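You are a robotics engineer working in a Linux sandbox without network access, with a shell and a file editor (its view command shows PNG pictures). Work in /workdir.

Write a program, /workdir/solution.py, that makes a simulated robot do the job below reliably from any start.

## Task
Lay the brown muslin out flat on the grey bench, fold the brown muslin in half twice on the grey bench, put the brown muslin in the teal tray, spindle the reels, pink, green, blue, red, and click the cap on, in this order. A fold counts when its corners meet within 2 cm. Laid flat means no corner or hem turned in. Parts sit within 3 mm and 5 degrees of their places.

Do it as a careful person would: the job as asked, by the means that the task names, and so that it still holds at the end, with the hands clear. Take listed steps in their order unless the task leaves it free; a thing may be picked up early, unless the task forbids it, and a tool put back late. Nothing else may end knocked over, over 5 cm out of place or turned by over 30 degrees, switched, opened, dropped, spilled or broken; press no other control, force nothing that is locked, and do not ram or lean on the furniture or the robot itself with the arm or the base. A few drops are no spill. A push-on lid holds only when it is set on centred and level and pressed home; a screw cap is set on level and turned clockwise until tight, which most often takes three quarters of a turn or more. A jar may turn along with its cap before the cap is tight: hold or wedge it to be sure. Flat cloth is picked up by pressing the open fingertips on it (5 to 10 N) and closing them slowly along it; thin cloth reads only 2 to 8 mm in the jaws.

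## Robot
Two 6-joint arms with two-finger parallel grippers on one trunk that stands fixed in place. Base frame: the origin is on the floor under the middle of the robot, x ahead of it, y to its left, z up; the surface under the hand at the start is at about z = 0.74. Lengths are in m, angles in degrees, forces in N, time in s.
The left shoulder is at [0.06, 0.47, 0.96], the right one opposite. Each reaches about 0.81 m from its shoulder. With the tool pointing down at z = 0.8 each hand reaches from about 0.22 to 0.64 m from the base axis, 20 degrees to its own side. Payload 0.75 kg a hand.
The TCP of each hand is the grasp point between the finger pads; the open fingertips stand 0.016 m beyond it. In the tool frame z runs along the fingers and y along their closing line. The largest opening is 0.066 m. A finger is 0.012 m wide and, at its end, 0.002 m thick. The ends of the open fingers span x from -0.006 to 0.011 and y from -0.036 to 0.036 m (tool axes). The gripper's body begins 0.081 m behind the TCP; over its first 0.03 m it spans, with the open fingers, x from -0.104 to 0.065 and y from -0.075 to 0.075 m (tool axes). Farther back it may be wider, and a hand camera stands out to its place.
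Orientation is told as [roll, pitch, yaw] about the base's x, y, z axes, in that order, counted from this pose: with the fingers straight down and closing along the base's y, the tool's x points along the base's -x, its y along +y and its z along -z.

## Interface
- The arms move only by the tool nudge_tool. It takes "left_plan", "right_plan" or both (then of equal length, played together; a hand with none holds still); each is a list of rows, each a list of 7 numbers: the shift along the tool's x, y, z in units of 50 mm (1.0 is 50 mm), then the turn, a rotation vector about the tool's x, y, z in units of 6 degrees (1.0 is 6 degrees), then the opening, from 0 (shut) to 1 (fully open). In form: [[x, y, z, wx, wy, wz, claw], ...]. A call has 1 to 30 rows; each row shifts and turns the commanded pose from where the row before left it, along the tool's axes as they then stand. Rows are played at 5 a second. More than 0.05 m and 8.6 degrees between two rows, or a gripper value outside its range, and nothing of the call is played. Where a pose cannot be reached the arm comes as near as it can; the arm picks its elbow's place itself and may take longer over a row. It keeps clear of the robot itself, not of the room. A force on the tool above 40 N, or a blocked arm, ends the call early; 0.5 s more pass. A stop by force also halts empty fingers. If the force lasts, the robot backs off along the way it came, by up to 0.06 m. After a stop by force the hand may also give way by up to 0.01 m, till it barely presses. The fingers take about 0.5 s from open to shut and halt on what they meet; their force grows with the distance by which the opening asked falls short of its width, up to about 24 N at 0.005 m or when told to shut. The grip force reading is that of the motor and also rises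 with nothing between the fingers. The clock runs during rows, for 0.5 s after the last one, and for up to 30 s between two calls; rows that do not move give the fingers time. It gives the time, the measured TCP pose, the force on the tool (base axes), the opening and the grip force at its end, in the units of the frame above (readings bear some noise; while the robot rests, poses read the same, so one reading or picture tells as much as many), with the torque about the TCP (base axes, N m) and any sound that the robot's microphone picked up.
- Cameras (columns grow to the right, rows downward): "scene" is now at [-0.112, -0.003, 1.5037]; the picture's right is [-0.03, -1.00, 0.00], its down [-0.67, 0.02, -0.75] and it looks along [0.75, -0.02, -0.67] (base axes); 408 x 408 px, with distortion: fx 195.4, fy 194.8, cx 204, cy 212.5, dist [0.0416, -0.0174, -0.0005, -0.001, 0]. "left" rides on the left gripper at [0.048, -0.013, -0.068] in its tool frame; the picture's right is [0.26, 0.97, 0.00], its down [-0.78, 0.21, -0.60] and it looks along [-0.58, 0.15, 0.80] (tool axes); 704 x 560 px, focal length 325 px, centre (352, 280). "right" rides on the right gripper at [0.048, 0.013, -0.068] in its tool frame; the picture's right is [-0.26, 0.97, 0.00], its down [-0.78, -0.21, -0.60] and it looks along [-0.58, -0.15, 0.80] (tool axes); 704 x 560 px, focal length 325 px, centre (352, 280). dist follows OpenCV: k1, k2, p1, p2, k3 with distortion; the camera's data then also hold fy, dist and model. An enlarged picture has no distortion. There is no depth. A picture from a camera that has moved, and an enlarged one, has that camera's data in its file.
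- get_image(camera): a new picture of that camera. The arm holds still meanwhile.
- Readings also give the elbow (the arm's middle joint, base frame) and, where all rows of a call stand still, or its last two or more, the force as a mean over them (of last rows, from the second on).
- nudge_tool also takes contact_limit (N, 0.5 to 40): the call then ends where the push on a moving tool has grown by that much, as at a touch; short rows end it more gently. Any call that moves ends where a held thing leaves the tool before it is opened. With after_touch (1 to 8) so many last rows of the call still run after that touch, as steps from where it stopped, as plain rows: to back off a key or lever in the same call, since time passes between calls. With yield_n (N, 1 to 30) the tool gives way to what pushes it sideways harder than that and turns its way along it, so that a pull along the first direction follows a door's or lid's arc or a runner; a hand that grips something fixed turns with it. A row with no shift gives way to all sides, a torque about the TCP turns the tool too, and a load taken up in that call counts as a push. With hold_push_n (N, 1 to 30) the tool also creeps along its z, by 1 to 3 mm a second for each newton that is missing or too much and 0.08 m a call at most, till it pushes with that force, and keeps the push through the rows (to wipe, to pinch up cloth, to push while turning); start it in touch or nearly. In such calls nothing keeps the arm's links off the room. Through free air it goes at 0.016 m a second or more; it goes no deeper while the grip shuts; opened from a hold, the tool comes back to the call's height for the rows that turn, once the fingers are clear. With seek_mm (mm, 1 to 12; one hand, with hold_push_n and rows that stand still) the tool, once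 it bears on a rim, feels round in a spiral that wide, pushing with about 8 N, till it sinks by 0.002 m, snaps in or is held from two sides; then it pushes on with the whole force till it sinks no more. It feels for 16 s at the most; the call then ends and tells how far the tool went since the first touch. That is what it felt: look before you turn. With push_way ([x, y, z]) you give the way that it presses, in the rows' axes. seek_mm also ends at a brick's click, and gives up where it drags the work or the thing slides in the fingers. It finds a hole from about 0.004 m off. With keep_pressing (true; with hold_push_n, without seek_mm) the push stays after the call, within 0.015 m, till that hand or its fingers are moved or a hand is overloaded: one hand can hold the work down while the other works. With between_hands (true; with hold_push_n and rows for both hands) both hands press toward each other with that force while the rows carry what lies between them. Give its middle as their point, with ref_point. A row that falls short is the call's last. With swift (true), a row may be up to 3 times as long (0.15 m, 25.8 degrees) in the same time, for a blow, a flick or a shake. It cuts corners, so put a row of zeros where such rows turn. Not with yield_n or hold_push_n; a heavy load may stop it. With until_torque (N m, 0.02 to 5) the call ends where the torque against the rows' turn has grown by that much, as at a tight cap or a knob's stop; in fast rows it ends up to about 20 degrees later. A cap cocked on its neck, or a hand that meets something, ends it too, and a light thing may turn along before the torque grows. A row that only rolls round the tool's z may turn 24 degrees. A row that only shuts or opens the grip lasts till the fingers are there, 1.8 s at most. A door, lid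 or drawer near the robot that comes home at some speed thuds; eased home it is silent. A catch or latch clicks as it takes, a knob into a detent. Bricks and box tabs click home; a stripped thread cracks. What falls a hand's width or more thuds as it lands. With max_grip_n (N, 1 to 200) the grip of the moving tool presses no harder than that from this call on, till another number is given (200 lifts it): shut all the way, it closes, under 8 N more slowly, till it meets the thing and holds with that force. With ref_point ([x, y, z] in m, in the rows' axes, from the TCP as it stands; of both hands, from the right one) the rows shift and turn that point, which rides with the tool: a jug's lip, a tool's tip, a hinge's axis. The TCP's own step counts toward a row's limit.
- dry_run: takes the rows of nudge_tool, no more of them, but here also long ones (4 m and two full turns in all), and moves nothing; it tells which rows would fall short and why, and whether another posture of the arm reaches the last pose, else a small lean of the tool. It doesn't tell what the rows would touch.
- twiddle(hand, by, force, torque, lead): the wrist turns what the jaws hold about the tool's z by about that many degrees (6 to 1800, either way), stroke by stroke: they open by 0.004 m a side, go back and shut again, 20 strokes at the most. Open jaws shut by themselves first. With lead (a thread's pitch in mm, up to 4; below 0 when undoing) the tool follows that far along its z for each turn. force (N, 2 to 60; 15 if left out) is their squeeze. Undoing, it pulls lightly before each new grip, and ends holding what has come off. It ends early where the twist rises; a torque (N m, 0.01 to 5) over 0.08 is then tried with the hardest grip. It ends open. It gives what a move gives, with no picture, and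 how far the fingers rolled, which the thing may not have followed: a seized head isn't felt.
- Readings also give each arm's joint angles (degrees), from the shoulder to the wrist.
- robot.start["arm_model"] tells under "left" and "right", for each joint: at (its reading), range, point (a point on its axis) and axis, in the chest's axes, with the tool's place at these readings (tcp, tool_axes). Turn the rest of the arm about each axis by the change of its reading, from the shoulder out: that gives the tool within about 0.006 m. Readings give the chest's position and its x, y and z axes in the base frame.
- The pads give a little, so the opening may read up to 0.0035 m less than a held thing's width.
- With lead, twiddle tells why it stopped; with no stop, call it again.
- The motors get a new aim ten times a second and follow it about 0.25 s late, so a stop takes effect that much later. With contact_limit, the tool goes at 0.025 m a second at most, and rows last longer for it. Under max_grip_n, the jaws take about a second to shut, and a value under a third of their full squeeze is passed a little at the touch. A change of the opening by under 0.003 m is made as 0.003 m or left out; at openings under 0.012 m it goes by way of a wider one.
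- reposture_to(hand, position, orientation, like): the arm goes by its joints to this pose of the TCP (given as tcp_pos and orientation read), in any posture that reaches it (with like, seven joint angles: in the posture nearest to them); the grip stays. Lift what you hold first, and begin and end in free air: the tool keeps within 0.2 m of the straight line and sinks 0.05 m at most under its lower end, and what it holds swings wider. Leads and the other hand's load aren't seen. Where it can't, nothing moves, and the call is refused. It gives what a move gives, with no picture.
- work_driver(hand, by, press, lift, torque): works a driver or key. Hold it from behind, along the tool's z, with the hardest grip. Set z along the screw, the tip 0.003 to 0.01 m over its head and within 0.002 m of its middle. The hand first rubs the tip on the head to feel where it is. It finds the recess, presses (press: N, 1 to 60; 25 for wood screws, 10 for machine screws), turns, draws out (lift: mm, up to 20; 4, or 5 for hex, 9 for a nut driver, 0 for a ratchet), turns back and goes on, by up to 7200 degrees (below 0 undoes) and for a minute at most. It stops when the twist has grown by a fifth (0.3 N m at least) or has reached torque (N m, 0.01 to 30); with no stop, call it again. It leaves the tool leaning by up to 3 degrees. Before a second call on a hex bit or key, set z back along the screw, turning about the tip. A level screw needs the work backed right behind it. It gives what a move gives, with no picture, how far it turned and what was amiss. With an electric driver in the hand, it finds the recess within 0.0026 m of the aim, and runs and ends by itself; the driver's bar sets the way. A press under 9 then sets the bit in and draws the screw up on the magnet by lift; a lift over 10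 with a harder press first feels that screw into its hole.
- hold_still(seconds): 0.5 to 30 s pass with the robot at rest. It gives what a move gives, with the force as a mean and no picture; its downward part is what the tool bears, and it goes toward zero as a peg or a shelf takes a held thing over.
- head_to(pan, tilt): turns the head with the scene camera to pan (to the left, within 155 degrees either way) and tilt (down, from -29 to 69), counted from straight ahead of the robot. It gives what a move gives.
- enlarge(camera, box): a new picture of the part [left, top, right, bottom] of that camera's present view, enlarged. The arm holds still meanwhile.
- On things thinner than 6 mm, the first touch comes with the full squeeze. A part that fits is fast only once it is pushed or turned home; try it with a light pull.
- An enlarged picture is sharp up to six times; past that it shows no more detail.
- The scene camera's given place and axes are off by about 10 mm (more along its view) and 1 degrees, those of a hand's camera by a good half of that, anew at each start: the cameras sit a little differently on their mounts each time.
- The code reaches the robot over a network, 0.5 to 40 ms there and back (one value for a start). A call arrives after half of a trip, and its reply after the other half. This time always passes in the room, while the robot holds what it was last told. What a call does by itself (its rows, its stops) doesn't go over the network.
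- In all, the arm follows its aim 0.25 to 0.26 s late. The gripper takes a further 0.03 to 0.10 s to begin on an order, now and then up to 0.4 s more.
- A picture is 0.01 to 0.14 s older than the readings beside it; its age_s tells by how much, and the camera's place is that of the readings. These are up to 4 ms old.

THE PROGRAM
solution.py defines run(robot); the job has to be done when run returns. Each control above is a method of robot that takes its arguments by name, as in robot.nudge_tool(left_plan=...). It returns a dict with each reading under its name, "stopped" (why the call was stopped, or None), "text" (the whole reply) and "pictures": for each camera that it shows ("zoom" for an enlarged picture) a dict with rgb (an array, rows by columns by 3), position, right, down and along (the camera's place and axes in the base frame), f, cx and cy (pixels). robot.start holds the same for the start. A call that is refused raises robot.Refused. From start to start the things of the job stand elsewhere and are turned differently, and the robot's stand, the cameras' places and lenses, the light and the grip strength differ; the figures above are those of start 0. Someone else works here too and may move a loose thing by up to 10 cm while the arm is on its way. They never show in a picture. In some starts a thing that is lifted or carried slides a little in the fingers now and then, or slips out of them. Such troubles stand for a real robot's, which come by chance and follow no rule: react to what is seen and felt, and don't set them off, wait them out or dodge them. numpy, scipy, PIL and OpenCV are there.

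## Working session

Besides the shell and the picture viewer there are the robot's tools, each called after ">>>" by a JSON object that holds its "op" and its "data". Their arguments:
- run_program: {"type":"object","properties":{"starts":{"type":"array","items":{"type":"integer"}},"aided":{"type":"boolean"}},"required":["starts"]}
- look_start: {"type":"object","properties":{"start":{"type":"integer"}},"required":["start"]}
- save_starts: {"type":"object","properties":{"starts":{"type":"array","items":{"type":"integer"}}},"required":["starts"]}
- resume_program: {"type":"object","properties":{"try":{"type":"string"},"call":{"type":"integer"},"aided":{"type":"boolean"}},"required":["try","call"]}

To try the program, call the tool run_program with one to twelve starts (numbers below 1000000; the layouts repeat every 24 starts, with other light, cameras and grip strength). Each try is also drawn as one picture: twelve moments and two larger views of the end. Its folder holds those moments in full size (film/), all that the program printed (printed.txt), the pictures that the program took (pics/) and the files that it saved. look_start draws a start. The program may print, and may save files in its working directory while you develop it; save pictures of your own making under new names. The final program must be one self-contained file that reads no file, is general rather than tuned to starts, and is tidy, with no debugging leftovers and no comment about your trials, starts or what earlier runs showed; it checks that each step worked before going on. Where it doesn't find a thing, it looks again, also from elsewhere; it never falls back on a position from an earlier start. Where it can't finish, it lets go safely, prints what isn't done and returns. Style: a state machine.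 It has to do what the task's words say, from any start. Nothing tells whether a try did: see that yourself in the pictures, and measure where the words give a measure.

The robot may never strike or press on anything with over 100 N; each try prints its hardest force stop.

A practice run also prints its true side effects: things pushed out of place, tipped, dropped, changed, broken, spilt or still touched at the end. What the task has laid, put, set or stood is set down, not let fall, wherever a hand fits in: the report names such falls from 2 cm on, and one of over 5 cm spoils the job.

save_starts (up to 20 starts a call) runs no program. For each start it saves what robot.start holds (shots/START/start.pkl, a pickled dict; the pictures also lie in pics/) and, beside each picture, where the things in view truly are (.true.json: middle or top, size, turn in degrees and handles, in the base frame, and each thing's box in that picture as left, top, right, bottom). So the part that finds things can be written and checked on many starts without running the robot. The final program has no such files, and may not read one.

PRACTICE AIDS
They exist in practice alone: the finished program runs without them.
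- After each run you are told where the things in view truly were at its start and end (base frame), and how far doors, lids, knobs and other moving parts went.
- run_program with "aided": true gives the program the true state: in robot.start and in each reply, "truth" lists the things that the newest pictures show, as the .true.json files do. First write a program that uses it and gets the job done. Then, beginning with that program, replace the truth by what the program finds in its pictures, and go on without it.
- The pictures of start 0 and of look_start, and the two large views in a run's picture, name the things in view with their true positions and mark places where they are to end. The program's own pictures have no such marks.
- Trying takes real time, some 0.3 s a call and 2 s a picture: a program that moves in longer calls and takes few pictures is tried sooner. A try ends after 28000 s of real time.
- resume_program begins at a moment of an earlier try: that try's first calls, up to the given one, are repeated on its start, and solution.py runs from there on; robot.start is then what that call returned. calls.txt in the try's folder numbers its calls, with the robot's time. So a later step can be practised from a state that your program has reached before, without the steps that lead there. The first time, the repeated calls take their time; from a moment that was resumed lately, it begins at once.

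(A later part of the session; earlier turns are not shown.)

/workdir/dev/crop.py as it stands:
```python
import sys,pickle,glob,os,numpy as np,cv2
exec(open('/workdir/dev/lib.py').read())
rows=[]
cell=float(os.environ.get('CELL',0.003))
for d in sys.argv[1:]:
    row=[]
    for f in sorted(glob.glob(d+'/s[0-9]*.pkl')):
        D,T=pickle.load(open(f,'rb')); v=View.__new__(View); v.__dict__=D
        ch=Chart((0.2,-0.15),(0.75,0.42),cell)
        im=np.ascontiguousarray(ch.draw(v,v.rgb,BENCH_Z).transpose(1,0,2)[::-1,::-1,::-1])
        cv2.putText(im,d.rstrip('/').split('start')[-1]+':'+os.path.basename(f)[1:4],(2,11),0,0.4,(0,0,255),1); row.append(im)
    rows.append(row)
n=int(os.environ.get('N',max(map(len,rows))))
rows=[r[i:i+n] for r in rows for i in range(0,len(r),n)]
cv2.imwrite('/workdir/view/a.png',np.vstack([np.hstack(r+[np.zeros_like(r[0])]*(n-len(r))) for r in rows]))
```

```bash
cd /workdir && for s in 0 1 2 7 12 3; do echo "--- $s"; awk '{printf "%s@%d ",$2,$3}' runs/114_start$s/ck.txt; echo; grep -E "TROUBLE|STOP|REACH|Trace|trail|lay |folded" runs/114_start$s/log.txt | cut -c1-200; done; CELL=0.0035 python dev/crop.py runs/114_start{0,1,2,7,12,3}
```

```text
--- 0
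move_tray_aside@66 move_tray_aside@89 spread@89 spread@211 spread@320 triangle@381 move_tray_aside@417 spread@417 triangle@481 move_tray_aside@517 
  trail 0.297 False
  trail 0.288 False
  trail 0.185 False
TROUBLE spread the muslin does not trail out
   STOP 127 stopped in row 4 (left hand): the held thing left the tool; the commanded pose is now the measured one
  trail 0.176 False
  trail 0.282 False
  trail 0.253 False
TROUBLE spread the muslin does not trail out
  trail 0.318 True
  lay rough 0.302
  trail 0.302 True
  lay rough 0.306
--- 1
move_tray_aside@65 move_tray_aside@89 spread@89 triangle@225 move_tray_aside@260 spread@260 triangle@318 move_tray_aside@370 spread@370 move_tray_aside@424 
  trail 0.286 False
  trail 0.21 False
  trail 0.301 True
  lay rough 0.244
  trail 0.346 True
  lay rough 0.243
  lay rough 0.227
--- 2
move_tray_aside@66 move_tray_aside@110 move_tray_aside@127 spread@127 spread@246 spread@350 spread@448 
  trail 0.109 False
  trail 0.077 False
  trail 0.135 False
TROUBLE spread the muslin does not trail out
  trail 0.162 False
  trail 0.223 False
  trail 0.196 False
TROUBLE spread the muslin does not trail out
  trail 0.242 False
  trail 0.223 False
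  trail 0.289 False
TROUBLE spread the muslin does not trail out
--- 7
move_tray_aside@65 move_tray_aside@90 spread@90 triangle@157 move_tray_aside@191 spread@191 overhang@228 move_tray_aside@251 spread@251 overhang@293 move_tray_aside@316 spread@316 overhang@361 move_tray_aside@383 spread@383 overhang@431 move_tray_aside@454 
  trail 0.353 True
  lay rough 0.256
  lay fine 0.323
  lay fine 0.326
  lay fine 0.325
  lay fine 0.326
--- 12
move_tray_aside@66 move_tray_aside@91 spread@91 triangle@164 move_tray_aside@199 spread@199 overhang@245 move_tray_aside@268 spread@268 overhang@310 move_tray_aside@333 spread@333 overhang@370 move_tray_aside@393 spread@393 overhang@443 move_tray_aside@466 
  trail 0.32 True
  lay rough 0.276
   REACH left -1.3 [0.18, 0.28, 1.053]
   STOP 139 stopped in row 6 (right hand): the held thing left the tool; the commanded pose is now the measured one
  lay fine 0.314
  lay fine 0.32
  lay fine 0.319
  lay fine 0.317
--- 3
move_tray_aside@67 move_tray_aside@105 move_tray_aside@123 spread@123 triangle@185 move_tray_aside@219 spread@219 move_tray_aside@283 spread@283 move_tray_aside@335 spread@335 overhang@382 move_tray_aside@405 spread@405 fold_once@405 gripped@432 fold_twice@449 
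  trail 0.35 True
  lay rough 0.286
  lay rough 0.273
   REACH left -1.3 [0.187, 0.272, 1.053]
   STOP 193 stopped in row 5 (left hand): the held thing left the tool; the commanded pose is now the measured one
  lay rough 0.215
  lay fine 0.32
```

View /workdir/view/a.png

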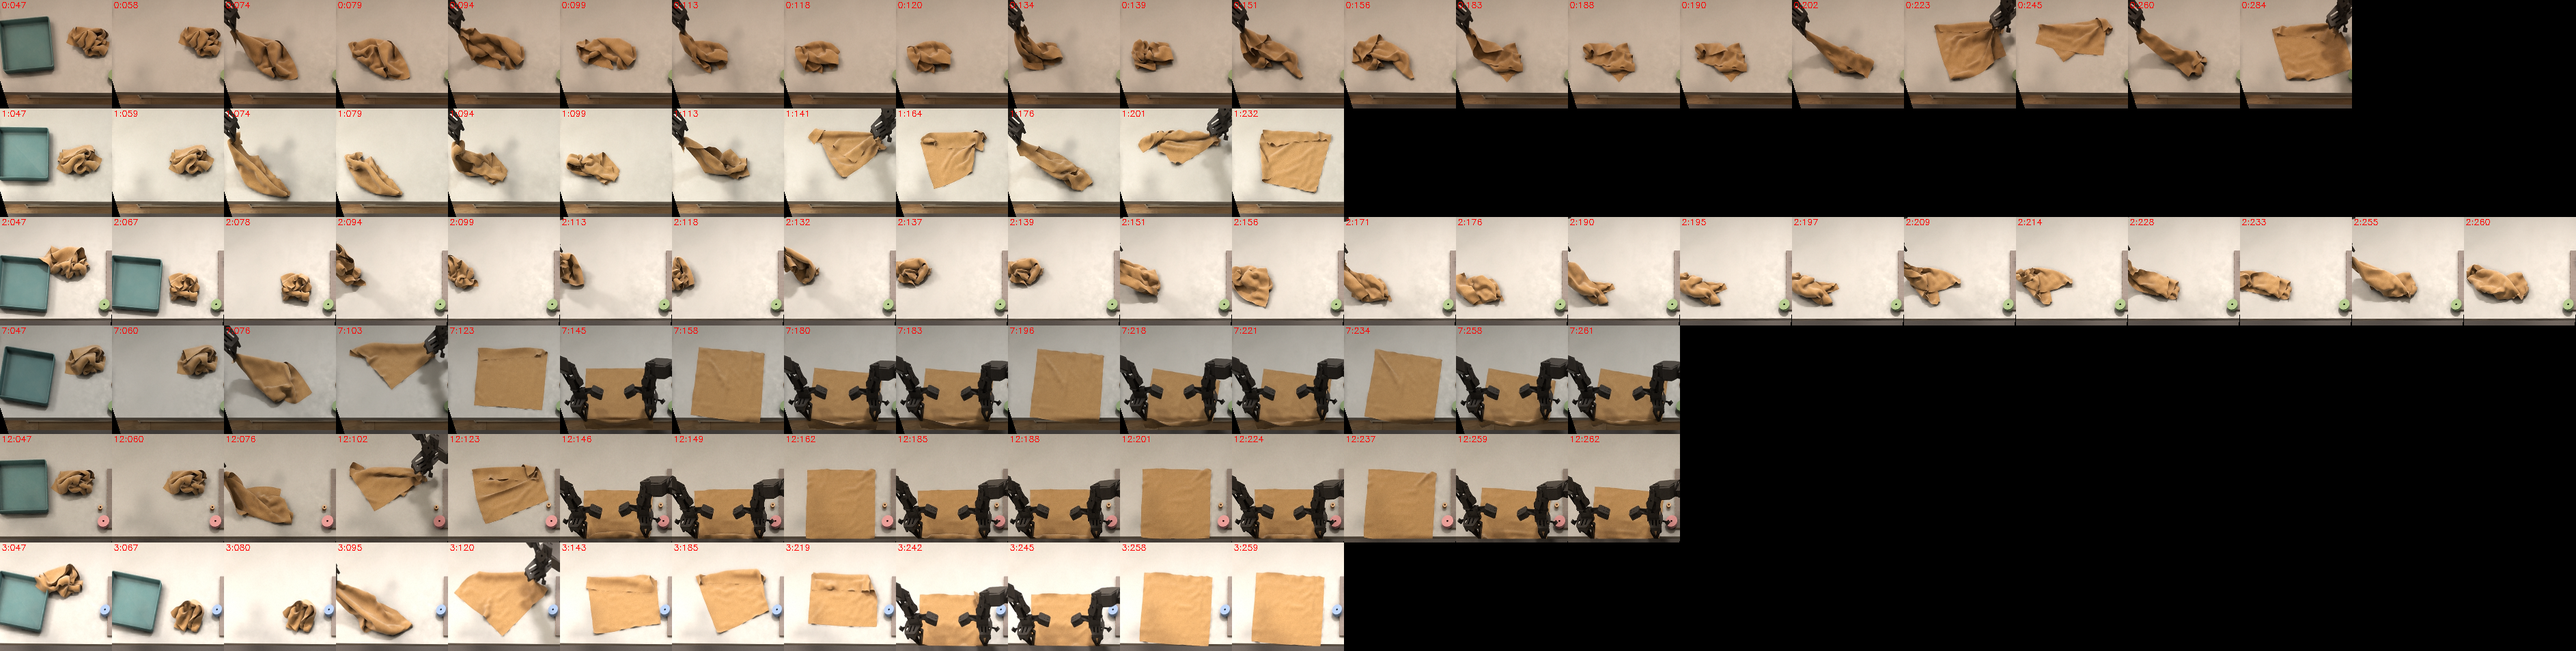

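```bash
cd /workdir && cat dev/crop.py; cat dev/crop2.py; cat show; cat src/c_vision.py | sed -n 150,335p
```

```text
import sys,pickle,glob,os,numpy as np,cv2
exec(open('/workdir/dev/lib.py').read())
rows=[]
cell=float(os.environ.get('CELL',0.003))
for d in sys.argv[1:]:
    row=[]
    for f in sorted(glob.glob(d+'/s[0-9]*.pkl')):
        D,T=pickle.load(open(f,'rb')); v=View.__new__(View); v.__dict__=D
        ch=Chart((0.2,-0.15),(0.75,0.42),cell)
        im=np.ascontiguousarray(ch.draw(v,v.rgb,BENCH_Z).transpose(1,0,2)[::-1,::-1,::-1])
        cv2.putText(im,d.rstrip('/').split('start')[-1]+':'+os.path.basename(f)[1:4],(2,11),0,0.4,(0,0,255),1); row.append(im)
    rows.append(row)
n=int(os.environ.get('N',max(map(len,rows))))
rows=[r[i:i+n] for r in rows for i in range(0,len(r),n)]
cv2.imwrite('/workdir/view/a.png',np.vstack([np.hstack(r+[np.zeros_like(r[0])]*(n-len(r))) for r in rows]))
import sys,pickle,glob,os,numpy as np,cv2
exec(open('/workdir/dev/lib.py').read())
ims=[]
cell=float(os.environ.get('CELL',0.001)); run=sys.argv[1]
for a in sys.argv[2:]:
    s,n=a.split(':'); f=f'/workdir/runs/{run}_start{s}/s{n}.pkl'
    D,T=pickle.load(open(f,'rb')); v=View.__new__(View); v.__dict__=D
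    c=np.array(T['brown muslin']['centre'][:2]) if 'brown muslin' in T else np.array([0.47,0.1])
    ch=Chart(c-0.215,c+0.215,cell); ch.shape=(int(0.43/cell),)*2
    im=np.ascontiguousarray(ch.draw(v,v.rgb,BENCH_Z).transpose(1,0,2)[::-1,::-1,::-1])
    cv2.putText(im,a,(2,14),0,0.5,(0,0,255),1); ims.append(im)
n=int(os.environ.get('N',4))
cv2.imwrite('/workdir/view/a.png',np.vstack([np.hstack((ims[i:i+n]+[np.zeros_like(ims[0])]*n)[:n]) for i in range(0,len(ims),n)]))
#!/bin/bash
# usage: ./show [n back] [pattern] -> log of the run and a montage of its pictures
cd /workdir; d=$(ls -d runs/*/ | tail -${1:-1} | head -1); echo $d; date +%T; grep -v '^s[0-9]' $d/log.txt | cut -c1-${W:-210}; ./m ${C:-4} ${H:-330} $(ls -tr $d/${2:-s[0-9]*}.png)
        inside, around = (cv2.fillPoly(np.zeros((2 * half + 1,) * 2, np.float32), [np.round(
            rectangle((half, half), (size + grow) / chart.cell, yaw)).astype(np.int32)], 1) for grow in (0, 0.03))
        fit = np.where(allowed, cv2.filter2D(np.float32(score), -1, 2 * inside - around, borderType=0), -np.inf)
        if fit.max() > best[0]:
            best = fit.max(), np.r_[chart.to_bench(np.unravel_index(fit.argmax(), fit.shape)[::-1]), yaw]
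    return best[1]


def guess_tray(view):
    """Middle and yaw of the tray, roughly."""
    chart = Chart((0.15, -0.2), (0.9, 0.8), 0.004)
    hsv = chart.draw(view, hsv_of(view.rgb, bench_grey(view)), BENCH_Z + TRAY_HEIGHT)
    teal = colour_mask(hsv, "teal")
    if teal.sum() * chart.cell ** 2 < 0.15 * TRAY_SIZE ** 2:
        raise Trouble("the tray is not in sight")
    grey = (hsv[..., 2] > 0.6) & (hsv[..., 1] < 0.1)
    return best_rectangle(chart, teal - 1.0 * grey, np.full(2, TRAY_SIZE), np.arange(-45, 45, 2.0))


def tray_edges(tray):
    return polygon_edges(rectangle(tray[:2], np.full(2, TRAY_SIZE), tray[2]), BENCH_Z + TRAY_HEIGHT, 10, 0.025)


def find_tray(view):
    """Middle and yaw of the tray, by the rims of the walls whose inside shows."""
    tray, image = guess_tray(view), tealness(view)
    for reach in (8, 4, 2):
        points, tangents = tray_edges(tray)
        inner = ~faces(view, points, tangents)
        uv, across, found = find_edges(view, points, tangents, reach, None, image, inner)
        spread, start = np.array([0.01, 0.01, 3.0]), tray
        tray = least_squares(lambda x: np.r_[np.sum((view.project(tray_edges(x)[0]) - uv) * across, 1)[found & inner],
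                                             (x - start) / spread], start, x_scale=spread, loss="soft_l1").x
    return np.r_[tray[:2], wrap(tray[2], 90)]


def find_reel_hole(view, hsv, name, near=None, within=None):
    """The pixel of the hole in the top of the reel of that colour, or None."""
    for mask, area, centre in blobs(closed(opened(colour_mask(hsv, name), 1), 1), 30):
        spot = view.on_level(centre, BOARD_Z + REEL_HEIGHT) if near is None else near
        if view.ray(centre)[2] > -0.1 and near is None:
            continue
        radius = REEL_RADIUS[name] * view.focal[0] / view.depth(spot)
        if not 0.3 < area / (np.pi * radius ** 2) < 2.6 or (near is None and not on_bench(spot)):
            continue
        if near is not None and norm(view.project(near) - centre) > within * radius / REEL_RADIUS[name]:
            continue
        body = cv2.erode(filled(mask, outline(mask)), disc(1))
        face = np.percentile(hsv[..., 2][mask > 0], 70)
        for hole, size, middle in blobs(body & (hsv[..., 2] < 0.55 * face), 3):
            ring = (cv2.dilate(hole, disc(max(3, int(radius / 5)))) > 0) & (cv2.dilate(hole, disc(2)) == 0)
            if 0.005 < size / (np.pi * radius ** 2) < 0.1 and np.mean(hsv[..., 2][ring] > 0.75 * face) > 0.9:
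                rows, columns = np.nonzero(cv2.dilate(hole, disc(2)))
                weight = np.clip(0.85 - hsv[rows, columns, 2] / face, 0, 0.35)
                return np.array([columns @ weight, rows @ weight]) / weight.sum()
    return None


def guess_reels(view):
    """Where the reels lie, roughly, by their colours."""
    hsv, places = hsv_of(view.rgb, bench_grey(view)), {}
    for name, radius in REEL_RADIUS.items():
        for _, area, centre in blobs(closed(opened(colour_mask(hsv, name), 1), 1), 12):
            spot = view.on_level(centre, BOARD_Z + REEL_HEIGHT / 2)
            if on_bench(spot) and 0.3 < area / (np.pi * (radius * view.focal[0] / view.depth(spot)) ** 2) < 2.6:
                places.setdefault(name, spot)
    return places


def on_bench(point):
    """Whether a point lies on the part of the bench where the things of the job can be."""
    return 0.18 < point[0] < 0.85 and -0.65 < point[1] < 0.65


def guess_spindle(view, board):
    """Where the spindle stands, roughly: its foot is the dark disc on the board."""
    chart = Chart(board[:2] - 0.22, board[:2] + 0.22, 0.002)
    hsv = chart.draw(view, hsv_of(view.rgb, bench_grey(view)), BOARD_Z + 0.008)
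    on_board = filled(np.zeros(chart.shape, np.uint8), chart.to_cells(rectangle(board[:2], BOARD_SIZE, board[2])))
    dark = ((hsv[..., 2] < 0.5) & (hsv[..., 1] < 0.25)).astype(np.float32) * on_board
    foot = disc(round(SPINDLE_FOOT_RADIUS / chart.cell)).astype(np.float32)
    fit = cv2.filter2D(dark, -1, foot / foot.sum(), borderType=0)
    if fit.max() < 0.3:
        raise Trouble("the spindle is not in sight")
    return chart.to_bench(np.unravel_index(fit.argmax(), fit.shape)[::-1])


def fit_line(points):
    """A point on the line through the points, and its direction from the first toward the last."""
    way = np.linalg.svd(points - points.mean(0), full_matrices=False)[2][0]
    return points.mean(0), way * np.sign(way @ (points[-1] - points[0]))


def meeting_point(first, second):
    (a, u), (b, v) = first, second
    return a + u * ((b - a) @ perp(v)) / (u @ perp(v) + 1e-9)


Tip = namedtuple("Tip", "index point inward angle crooked blunt corner")


class Sheet:
    """The outline of the muslin on the bench, as one picture shows it."""

    STEP = 0.002

    def __init__(self, view, chart, near, least, floor=0.0):
        self.view, self.chart = view, chart
        hsv = chart.draw(view, hsv_of(view.rgb, view.grey), BENCH_Z + floor + 0.002)
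        parts = blobs(closed(opened(colour_mask(hsv, "brown"), 1), 2), least / chart.cell ** 2)
        parts = [part for part in parts if np.median(hsv[..., 1][part[0] > 0]) < 0.64]
        if not parts:
            raise Trouble("the muslin is not in sight")
        mask = min(parts, key=lambda part: norm(chart.to_bench(part[2]) - near[:2]) / np.sqrt(part[1]))[0]
        self.mask = filled(mask, outline(mask))
        self.share = self.mask.sum() * (chart.cell / CLOTH_SIDE) ** 2
        self.middle = chart.to_bench(np.argwhere(self.mask).mean(0)[::-1])
        self.depth = cv2.distanceTransform(np.pad(self.mask, 1), cv2.DIST_L2, 5) * chart.cell
        edge = chart.to_bench(outline(self.mask)[::-1])
        edge = sum(np.roll(edge, k, 0) for k in (-1, 0, 1)) / 3
        run = np.r_[0, np.cumsum(np.linalg.norm(np.diff(edge, axis=0), axis=1))]
        self.edge = np.stack([np.interp(np.arange(0, run[-1], self.STEP), run, edge[:, k]) for k in (0, 1)], -1)

    def inside(self, points):
        """How far inside the outline the points lie; 0 outside."""
        return sample(self.depth, self.chart.to_cells(points).reshape(len(points), -1, 2) + 1).reshape(points.shape[:-1])

    def arc(self, first, last):
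        """The outline between two of its points, anticlockwise."""
        return self.edge[np.arange(first, first + (last - first) % len(self.edge) + 1) % len(self.edge)]

    def beside(self, index, run):
        """The point of the outline that far anticlockwise from one of its points."""
        return self.edge[(index + round(run / self.STEP)) % len(self.edge)]

    def tip_at(self, index, span=0.05):
        """The shape of the outline round one of its points; blunt is how far it falls short of a sharp corner."""
        count = round(span / self.STEP)
        sides = self.arc(index + count // 5, index + count), self.arc(index - count, index - count // 5)[::-1]
        lines = [fit_line(side) for side in sides]
        corner = meeting_point(*lines)
        crooked = max(np.abs((side - point) @ perp(way)).max() for side, (point, way) in zip(sides, lines))
        inward = unit(perp(lines[0][1] - lines[1][1]))
        return Tip(index, self.edge[index], inward, (heading(lines[1][1]) - heading(lines[0][1])) % 360, crooked,
                   np.linalg.norm(self.edge - corner, axis=1).min(), corner)

    def tip_toward(self, degrees):
        return self.tip_at(int(np.argmax(self.edge @ toward(degrees))))

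    def tips(self, span=0.04):
        """The places where the outline juts out."""
        count = round(span / self.STEP)
        ahead, behind = (unit(np.roll(self.edge, k, 0) - self.edge) for k in (-count, count))
        angles = np.degrees(np.arctan2(np.sum(perp(ahead) * behind, 1), np.sum(ahead * behind, 1))) % 360
        sharpest = np.min([np.roll(angles, k) for k in range(-count // 2, count // 2 + 1)], 0)
        return [self.tip_at(i, 1.25 * span) for i in np.nonzero((angles < 145) & (angles <= sharpest))[0]]

    def corners(self):
        """The near right, far right, far left and near left corner of a roughly rectangular outline."""
        yaw = wrap(cv2.minAreaRect(np.float32(self.edge))[2], 90)
        return [self.tip_toward(yaw + way) for way in (-135, -45, 45, 135)]

    def edge_shift(self, point, inward, least, most):
        """How far an edge lies from that point, judged by its parts from least to most to both sides of it."""
        aside, depth = np.abs((self.edge - point) @ perp(inward)), (self.edge - point) @ inward
        near = (aside >= least) & (aside < most) & (np.abs(depth) < 0.025)
        if near.sum() * self.STEP < most - least:
            raise Trouble("the muslin's edge is not where it was seen")
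        return np.percentile(depth[near], 70) * inward

    def pinch_spot(self, target, yaw, opening, margin=0.005):
        """The spot nearest to the target where both open fingertips stand on the cloth, or None."""
        spots = target + np.stack(np.meshgrid(*[np.arange(-0.08, 0.08, 0.002)] * 2), -1).reshape(-1, 2)
        pads = [a * FINGERTIP_HALF_WIDTH * toward(yaw) + b * (opening / 2 + 0.001) * perp(toward(yaw))
                for a in (1, -1) for b in (1, 0, -1)]
        spots = spots[np.min([self.inside(spots + pad) for pad in pads], 0) >= margin]
        return spots[np.argmin(np.linalg.norm(spots - target, axis=1))] if len(spots) else None


def corner_doubt(tip):
    """Near 0 for a tip that looks like a square corner lying flat."""
    return min(abs(tip.angle - 90) / 25, 2.0) + min(tip.crooked / 0.004, 1.5) + min(tip.blunt / 0.008, 1.5)


def is_square(tip):
    return abs(tip.angle - 90) < 17 and tip.crooked < 0.004 and tip.blunt < 0.008
```

```bash
cd /workdir && sed -n '/overhang/,$p' runs/114_start12/log.txt | cut -c1-220 | head -50; echo; sed -n '/lay fine/,$p' runs/114_start7/log.txt | cut -c1-220 | head -24;  N=4 CELL=0.0011 python dev/crop2.py 114 7:123 7:158 7:196 7:234 12:123 12:162 12:201 12:237 3:219 3:258 1:232 0:245
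```

```text
== checkpoint 149 overhang 245.3
  press [153 t253.0] left tip[0.4101, 0.2711, 0.7446] lean0 F[-5.9, 2.7, 15.7] w0.0077
  press [157 t260.4] right tip[0.4164, -0.012, 0.7433] lean0 F[-3.9, -5.0, 14.1] w0.0078
  drawn [158 t263.2] left tip[0.5213, 0.2626, 0.7447] lean1 F[-7.0, 1.0, 14.6] w0.0074 [158 t263.2] right tip[0.5265, -0.008, 0.7458] lean21 F[-1.7, 0.1, 6.5] w0.0077
== checkpoint 160 move_tray_aside 268.3
  tray [0.365, 0.62, 0.679] true [0.366, 0.62, 0.755]
== checkpoint 161 spread 268.3
s162 share 0.97 (0.226,-0.042 a91 c0.9 b0.4) (0.578,-0.046 a70 c3.5 b10.7) (0.566,0.299 a95 c0.8 b0.9) (0.226,0.310 a89 c1.1 b0.7)
     true [[0.568, -0.047, 0.741], [0.22, -0.041, 0.735], [0.221, 0.308, 0.74], [0.568, 0.302, 0.741]] open 0.97 top 0.75
  pressed [0.285, 0.296] yaw -90 [168 t277.2] left tip[0.283, 0.2966, 0.7448] lean0 F[0.9, -0.4, 8.4] w0.0422
  shut [170 t281.9] left tip[0.2831, 0.2966, 0.7599] lean0 F[-0.4, 0.3, -2.4] w0.0021
  pressed [0.287, -0.026] yaw 90 [178 t287.8] right tip[0.2861, -0.0268, 0.7435] lean0 F[-2.0, -2.9, 6.9] w0.0418
  shut [180 t291.5] right tip[0.2877, -0.0237, 0.7608] lean0 F[0.1, 1.5, -2.7] w0.0019
  lay fine 0.32
s185 share 0.54 (0.226,-0.015 a78 c2.7 b0.9) (0.465,-0.006 a77 c1.7 b5.4) (0.460,0.308 a92 c0.9 b1.0) (0.279,0.330 a108 c5.2 b0.6)
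     true [[0.465, -0.046, 0.741], [0.191, -0.037, 0.705], [0.174, 0.288, 0.78], [0.462, 0.309, 0.741]] open 0.79 top 0.78
s188 share 0.54 (0.226,-0.014 a76 c1.7 b0.8) (0.466,-0.005 a79 c1.9 b6.1) (0.466,0.306 a90 c0.0 b1.8) (0.226,0.303 a102 c3.9 b0.0)
     true [[0.465, -0.049, 0.741], [0.193, -0.035, 0.701], [0.187, 0.31, 0.734], [0.467, 0.307, 0.742]] open 0.8 top 0.772
== checkpoint 188 overhang 310.3
  press [192 t318.2] left tip[0.4163, 0.2715, 0.7445] lean0 F[-0.7, 1.2, 15.4] w0.0082
  press [196 t325.1] right tip[0.4171, -0.0125, 0.7435] lean0 F[-0.3, -1.6, 17.9] w0.0077
  drawn [197 t328.0] left tip[0.5287, 0.2654, 0.7449] lean1 F[-7.8, 2.0, 13.0] w0.0078 [197 t328.0] right tip[0.5253, -0.0067, 0.7457] lean21 F[-6.1, -3.2, 9.6] w0.0077
== checkpoint 199 move_tray_aside 333.4
  tray [0.365, 0.62, 0.667] true [0.366, 0.62, 0.755]
== checkpoint 200 spread 333.4
s201 share 0.98 (0.226,-0.037 a91 c1.1 b0.9) (0.579,-0.045 a71 c2.9 b10.6) (0.571,0.304 a93 c1.2 b1.1) (0.226,0.313 a91 c0.9 b0.5)
     true [[0.569, -0.046, 0.741], [0.221, -0.036, 0.736], [0.226, 0.313, 0.741], [0.572, 0.305, 0.742]] open 0.98 top 0.75
  pressed [0.286, 0.3] yaw -90 [208 t343.1] left tip[0.2865, 0.3003, 0.7449] lean0 F[1.3, -0.9, 7.7] w0.0422
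  shut [210 t351.4] left tip[0.286, 0.3003, 0.7594] lean0 F[0.0, -1.1, -2.3] w0.0021
  pressed [0.286, -0.021] yaw 90 [217 t356.5] right tip[0.2862, -0.0214, 0.7435] lean0 F[1.0, 1.0, 8.0] w0.0419
  shut [219 t361.2] right tip[0.2848, -0.0213, 0.7626] lean0 F[-0.2, 1.4, -2.4] w0.0019
  lay fine 0.319
s224 share 0.53 (0.226,-0.011 a83 c2.7 b0.2) (0.467,-0.003 a78 c1.8 b5.7) (0.468,0.303 a90 c0.0 b1.5) (0.226,0.302 a98 c7.3 b0.8)
     true [[0.465, -0.052, 0.741], [0.189, -0.038, 0.703], [0.185, 0.307, 0.733], [0.469, 0.304, 0.742]] open 0.81 top 0.769
== checkpoint 224 overhang 370.8
  press [228 t378.7] left tip[0.4186, 0.2718, 0.7446] lean0 F[-1.7, 1.9, 17.4] w0.0082
  press [232 t385.8] right tip[0.4166, -0.0126, 0.7433] lean0 F[-2.6, -3.6, 15.3] w0.0077
  drawn [233 t388.6] left tip[0.5291, 0.2629, 0.745] lean1 F[-6.7, 2.1, 15.1] w0.0078 [233 t388.6] right tip[0.5299, -0.011, 0.7457] lean21 F[-0.7, 0.4, 7.4] w0.0077
== checkpoint 235 move_tray_aside 393.8
  tray [0.365, 0.62, 0.694] true [0.366, 0.62, 0.755]
== checkpoint 236 spread 393.8
s237 share 0.95 (0.226,-0.030 a94 c0.6 b0.3) (0.563,-0.053 a66 c4.9 b13.0) (0.572,0.294 a90 c0.6 b1.8) (0.226,0.320 a87 c0.7 b1.1)
     true [[0.55, -0.053, 0.741], [0.218, -0.026, 0.719], [0.226, 0.32, 0.74], [0.573, 0.295, 0.741]] open 0.97 top 0.752
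  pressed [0.285, 0.304] yaw -90 [243 t402.6] left tip[0.2861, 0.3032, 0.7446] lean0 F[1.8, -1.5, 6.6] w0.0419
  shut [245 t411.1] left tip[0.2848, 0.3039, 0.7618] lean0 F[-0.5, 0.3, -3.1] w0.0018
  pressed [0.286, -0.015] yaw 90 [252 t416.2] right tip[0.286, -0.0152, 0.7434] lean0 F[0.2, -0.9, 9.2] w0.0416
  shut [254 t424.6] right tip[0.2884, -0.015, 0.7605] lean0 F[0.8, 0.5, -1.6] w0.0019
  lay fine 0.317
s259 share 0.52 (0.231,-0.052 a47 c6.3 b7.2) (0.455,0.002 a82 c1.7 b4.0) (0.477,0.286 a92 c0.9 b1.1) (0.226,0.308 a81 c4.6 b0.0)
     true [[0.447, -0.068, 0.741], [0.191, -0.032, 0.684], [0.167, 0.295, 0.755], [0.479, 0.288, 0.742]] open 0.81 top 0.769

  lay fine 0.323
s145 share 0.57 (0.279,-0.031 a76 c1.9 b0.5) (0.532,-0.020 a74 c1.7 b6.2) (0.531,0.286 a95 c0.7 b0.9) (0.279,0.286 a126 c4.0 b0.9)
     true [[0.534, 0.288, 0.741], [0.528, -0.058, 0.741], [0.228, -0.054, 0.729], [0.236, 0.298, 0.714]] open 0.82 top 0.77
== checkpoint 145 overhang 228.6
  press [149 t236.2] left tip[0.48, 0.2625, 0.7445] lean0 F[-4.5, 2.0, 14.6] w0.0075
  press [153 t243.3] right tip[0.4848, -0.0193, 0.7437] lean9 F[0.6, -0.4, 16.0] w0.0076
  drawn [154 t246.1] left tip[0.596, 0.2543, 0.7446] lean0 F[-7.2, 2.5, 11.6] w0.0074 [154 t246.1] right tip[0.5938, -0.0151, 0.7461] lean36 F[3.1, 3.9, 3.9] w0.0075
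== checkpoint 156 move_tray_aside 251.2
  tray [0.423, 0.568, -0.45] true [0.425, 0.57, 0.755]
== checkpoint 157 spread 251.2
s158 share 0.97 (0.279,-0.030 a94 c0.7 b0.3) (0.608,-0.050 a96 c1.0 b1.5) (0.638,0.282 a92 c0.9 b0.9) (0.298,0.325 a93 c0.7 b1.7)
     true [[0.643, 0.283, 0.741], [0.607, -0.054, 0.741], [0.26, -0.028, 0.73], [0.296, 0.325, 0.741]] open 0.97 top 0.751
  pressed [0.356, 0.306] yaw -93 [165 t260.8] left tip[0.356, 0.3068, 0.7446] lean0 F[3.7, -1.4, 4.9] w0.0417
  shut [167 t265.8] left tip[0.3559, 0.3056, 0.7623] lean0 F[0.5, -0.4, -2.0] w0.0016
  pressed [0.339, -0.022] yaw 87 [173 t270.1] right tip[0.3402, -0.0198, 0.7441] lean0 F[0.4, 1.2, 9.7] w0.0416
  shut [175 t275.4] right tip[0.3426, -0.0192, 0.7642] lean1 F[2.0, 3.3, -2.6] w0.0018
  lay fine 0.326
s180 share 0.54 (0.287,-0.064 a75 c3.9 b4.8) (0.507,-0.020 a76 c1.5 b2.4) (0.535,0.264 a92 c0.7 b2.0) (0.279,0.294 a92 c4.7 b2.4)
     true [[0.538, 0.266, 0.741], [0.498, -0.081, 0.741], [0.243, -0.052, 0.682], [0.238, 0.301, 0.715]] open 0.79 top 0.762
s183 share 0.54 (0.291,-0.060 a91 c5.5 b0.9) (0.507,-0.019 a75 c1.6 b3.2) (0.532,0.268 a92 c0.6 b1.9) (0.279,0.295 a90 c4.9 b2.4)
     true [[0.535, 0.27, 0.741], [0.498, -0.079, 0.741], [0.24, -0.053, 0.681], [0.24, 0.3, 0.715]] open 0.79 top 0.764
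== checkpoint 183 overhang 293.9
  press [187 t301.5] left tip[0.4806, 0.2625, 0.7446] lean0 F[-4.7, 2.5, 16.3] w0.0075
  press [191 t308.4] right tip[0.4587, -0.0186, 0.7433] lean3 F[-5.1, -5.1, 11.2] w0.0073
```

View /workdir/view/a.png

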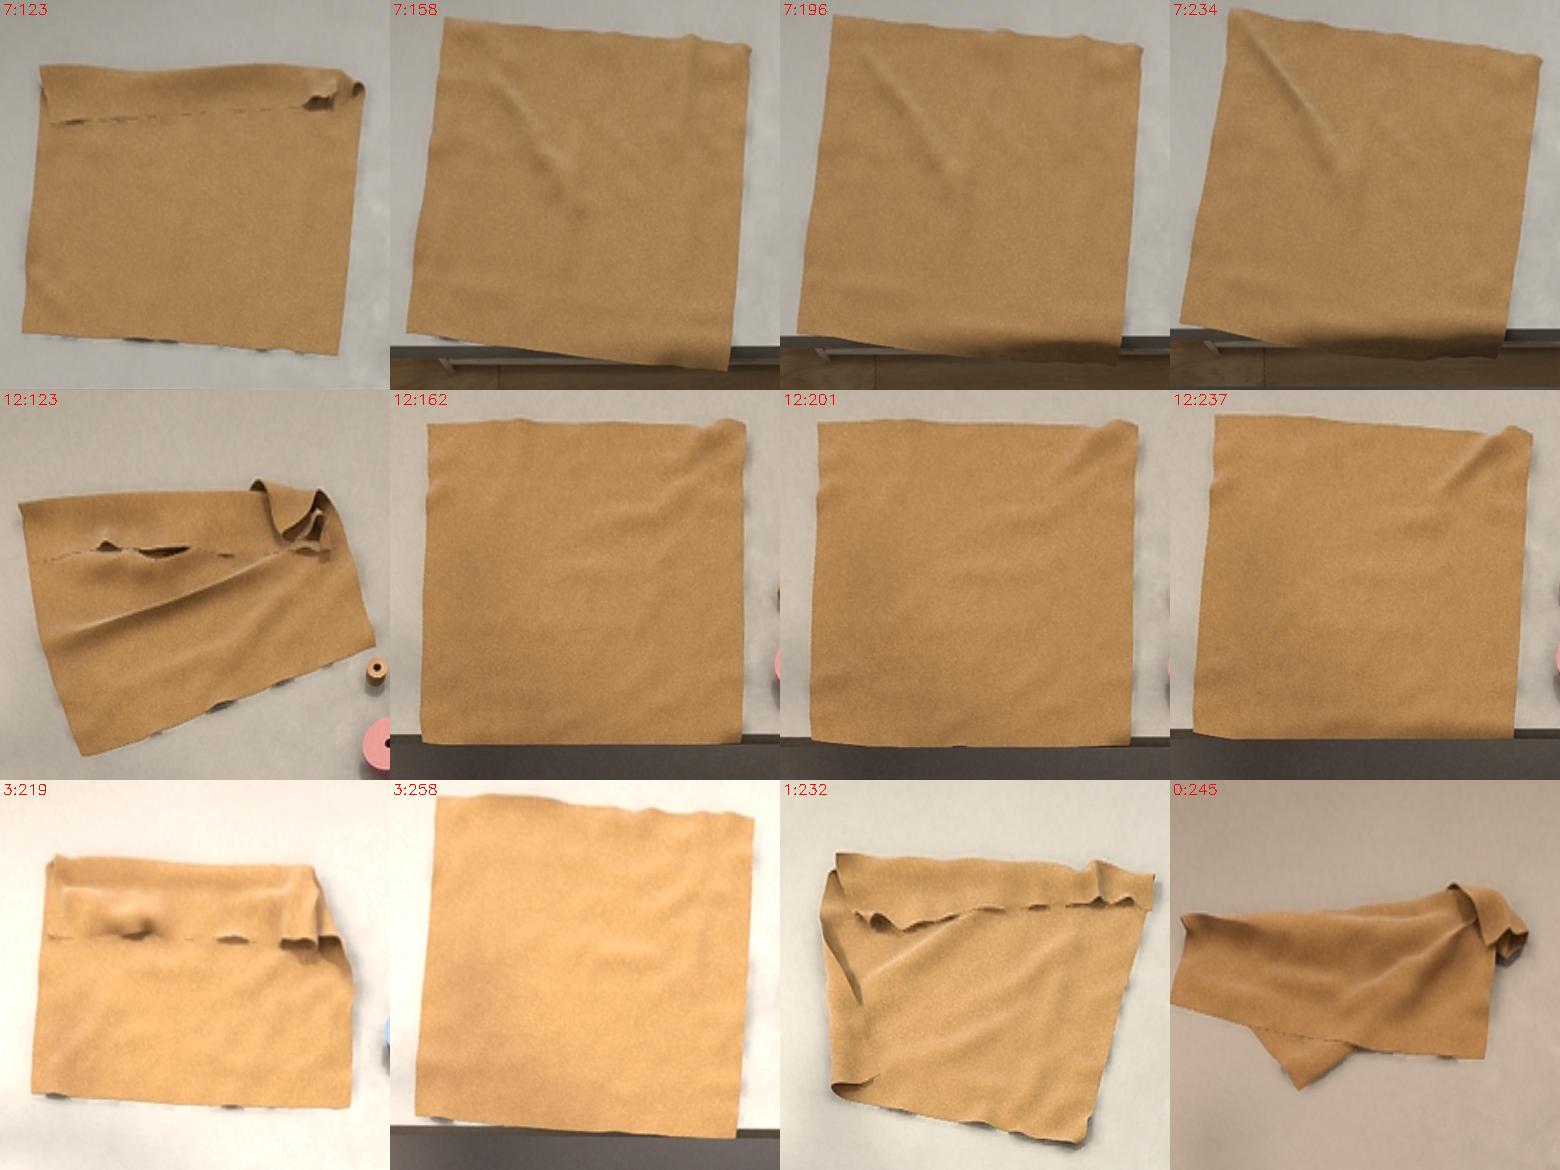

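```bash
cd /workdir && for s in 0 1 2 7 12 3; do echo "--- $s"; grep -E "pressed|shut|trail|triangle|lay " runs/114_start$s/log.txt | awk '/pressed/{p=$2 $3 " yaw" $5 " z" $11} /shut/{print p, $4, $NF} /trail|triangle|lay /{print "      " $0}' | head -${L:-26} | tr '\n' ';' | sed 's/;       */ => /g; s/;/\n/g'; echo; done; N=5 CELL=0.0012 python dev/crop2.py 114 0:058 0:074 0:079 0:094 0:099 0:113 1:059 1:074 1:079 1:094 2:078 2:094 2:099 2:113 2:118 7:060 7:076 12:060 12:076 3:095
```

```text
--- 0
[0.523,0.021] yaw-14 z0.7463] left w0.002 => trail 0.297 False
[0.358,0.102] yaw-7 z0.7444] left w0.002 => trail 0.288 False
[0.504,0.06] yaw-43 z0.7446] left w0.0031 => trail 0.185 False => TROUBLE spread the muslin does not trail out
[0.46,0.323] yaw-62 z0.7489] left w0.0062 => trail 0.176 False
[0.43,0.211] yaw-7 z0.746] left w0.002 => trail 0.282 False
[0.385,0.108] yaw-49 z0.7443] left w0.0
[0.385,0.108] yaw-49 z0.7444] left w0.002 => trail 0.253 False => TROUBLE spread the muslin does not trail out
[0.389,0.118] yaw12 z0.7452] left w0.0016 => trail 0.318 True
[0.383,0.037] yaw58 z0.7437] right w0.0023 => == checkpoint 222 triangle 381.7
[0.405,0.192] yaw-67 z0.7445] left w0.002 => lay rough 0.302
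[0.526,0.258] yaw-25 z0.7449] left w0.002 => trail 0.302 True
[0.449,0.069] yaw52 z0.7477] right w0.0082 => == checkpoint 283 triangle 481.4
[0.401,0.187] yaw-72 z0.7445] left w0.002

--- 1
[0.46,-0.054] yaw-55 z0.7453] left w0.003 => trail 0.286 False
[0.355,0.123] yaw-49 z0.7437] left w0.0018 => trail 0.21 False
[0.388,0.166] yaw16 z0.7442] left w0.0021 => trail 0.301 True
[0.463,0.056] yaw81 z0.747] right w0.0025 => == checkpoint 140 triangle 225.0
[0.45,0.148] yaw-55 z0.7436] left w0.0039 => lay rough 0.244
[0.404,0.231] yaw-63 z0.7433] left w0.0021 => trail 0.346 True
[0.355,0.036] yaw31 z0.7441] right w0.0018 => == checkpoint 200 triangle 318.2
[0.518,0.173] yaw-38 z0.7435] left w0.0
[0.517,0.174] yaw-38 z0.7438] left w0.0018 => lay rough 0.243
[0.438,0.239] yaw-12 z0.7435] left w0.0018
[0.381,0.004] yaw-12 z0.7435] right w0.0018 => lay rough 0.227

--- 2
[0.526,0.065] yaw-41 z0.745] left w0.0082
[0.345,0.043] yaw-27 z0.7469] left w0.0032 => trail 0.109 False
[0.437,0.304] yaw-54 z0.7462] left w0.0029 => trail 0.077 False
[0.399,0.362] yaw12 z0.7467] left w0.0034 => trail 0.135 False => TROUBLE spread the muslin does not trail out
[0.51,0.362] yaw17 z0.7439] left w0.0019 => trail 0.162 False
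[0.446,0.242] yaw-61 z0.744] left w0.0025 => trail 0.223 False
[0.378,0.212] yaw-70 z0.7446] left w0.0023 => trail 0.196 False => TROUBLE spread the muslin does not trail out
[0.439,0.4] yaw22 z0.7444] left w0.0017 => trail 0.242 False
[0.442,0.179] yaw-37 z0.7436] left w0.0021 => trail 0.223 False
[0.347,0.198] yaw-17 z0.7445] left w0.0
[0.347,0.198] yaw-17 z0.7447] left w0.0019 => trail 0.289 False => TROUBLE spread the muslin does not trail out

--- 7
[0.511,0.03] yaw0 z0.7453] left w0.0021 => trail 0.353 True
[0.386,0.028] yaw42 z0.7443] right w0.0018 => == checkpoint 102 triangle 157.8
[0.482,0.165] yaw-49 z0.7448] left w0.0018 => lay rough 0.256
[0.404,0.27] yaw-94 z0.7447] left w0.0018
[0.382,-0.055] yaw86 z0.7436] right w0.0018 => lay fine 0.323
[0.356,0.306] yaw-93 z0.7446] left w0.0016
[0.339,-0.022] yaw87 z0.7441] right w0.0018 => lay fine 0.326
[0.344,0.291] yaw-91 z0.7444] left w0.0016
[0.338,-0.037] yaw89 z0.7439] right w0.0018 => lay fine 0.325
[0.346,0.294] yaw-91 z0.7447] left w0.0016
[0.338,-0.034] yaw89 z0.7442] right w0.0018 => lay fine 0.326

--- 12
[0.512,0.106] yaw-96 z0.7455] left w0.0051 => trail 0.32 True
[0.339,0.103] yaw107 z0.7466] right w0.003 => == checkpoint 101 triangle 164.9
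[0.417,0.246] yaw-57 z0.7449] left w0.0019 => lay rough 0.276
[0.354,0.24] yaw-69 z0.7448] left w0.0018
[0.466,-0.056] yaw111 z0.7437] right w0.0019 => lay fine 0.314
[0.285,0.296] yaw-90 z0.7448] left w0.0021
[0.287,-0.026] yaw90 z0.7435] right w0.0019 => lay fine 0.32
[0.286,0.3] yaw-90 z0.7449] left w0.0021
[0.286,-0.021] yaw90 z0.7435] right w0.0019 => lay fine 0.319
[0.285,0.304] yaw-90 z0.7446] left w0.0018
[0.286,-0.015] yaw90 z0.7434] right w0.0019 => lay fine 0.317

--- 3
[0.557,0.089] yaw-38 z0.7463] left w0.002
[0.408,0.056] yaw13 z0.7449] left w0.0017 => trail 0.35 True
[0.345,0.087] yaw60 z0.7451] right w0.0017 => == checkpoint 119 triangle 185.5
[0.326,0.18] yaw-45 z0.7445] left w0.0017 => lay rough 0.286
[0.524,0.26] yaw-3 z0.7446] left w0.002
[0.496,-0.044] yaw-3 z0.7443] right w0.0
[0.496,-0.044] yaw-3 z0.7445] right w0.002 => lay rough 0.273
[0.347,0.183] yaw24 z0.7444] left w0.0017
[0.447,-0.031] yaw24 z0.7435] right w0.0017 => lay rough 0.215
[0.398,0.281] yaw-93 z0.7445] left w0.0017
[0.383,-0.04] yaw87 z0.7433] right w0.0017 => lay fine 0.32
[0.42,0.295] yaw-93 z0.7449] left w0.0017
[0.404,-0.03] yaw87 z0.7434] right w0.002
```

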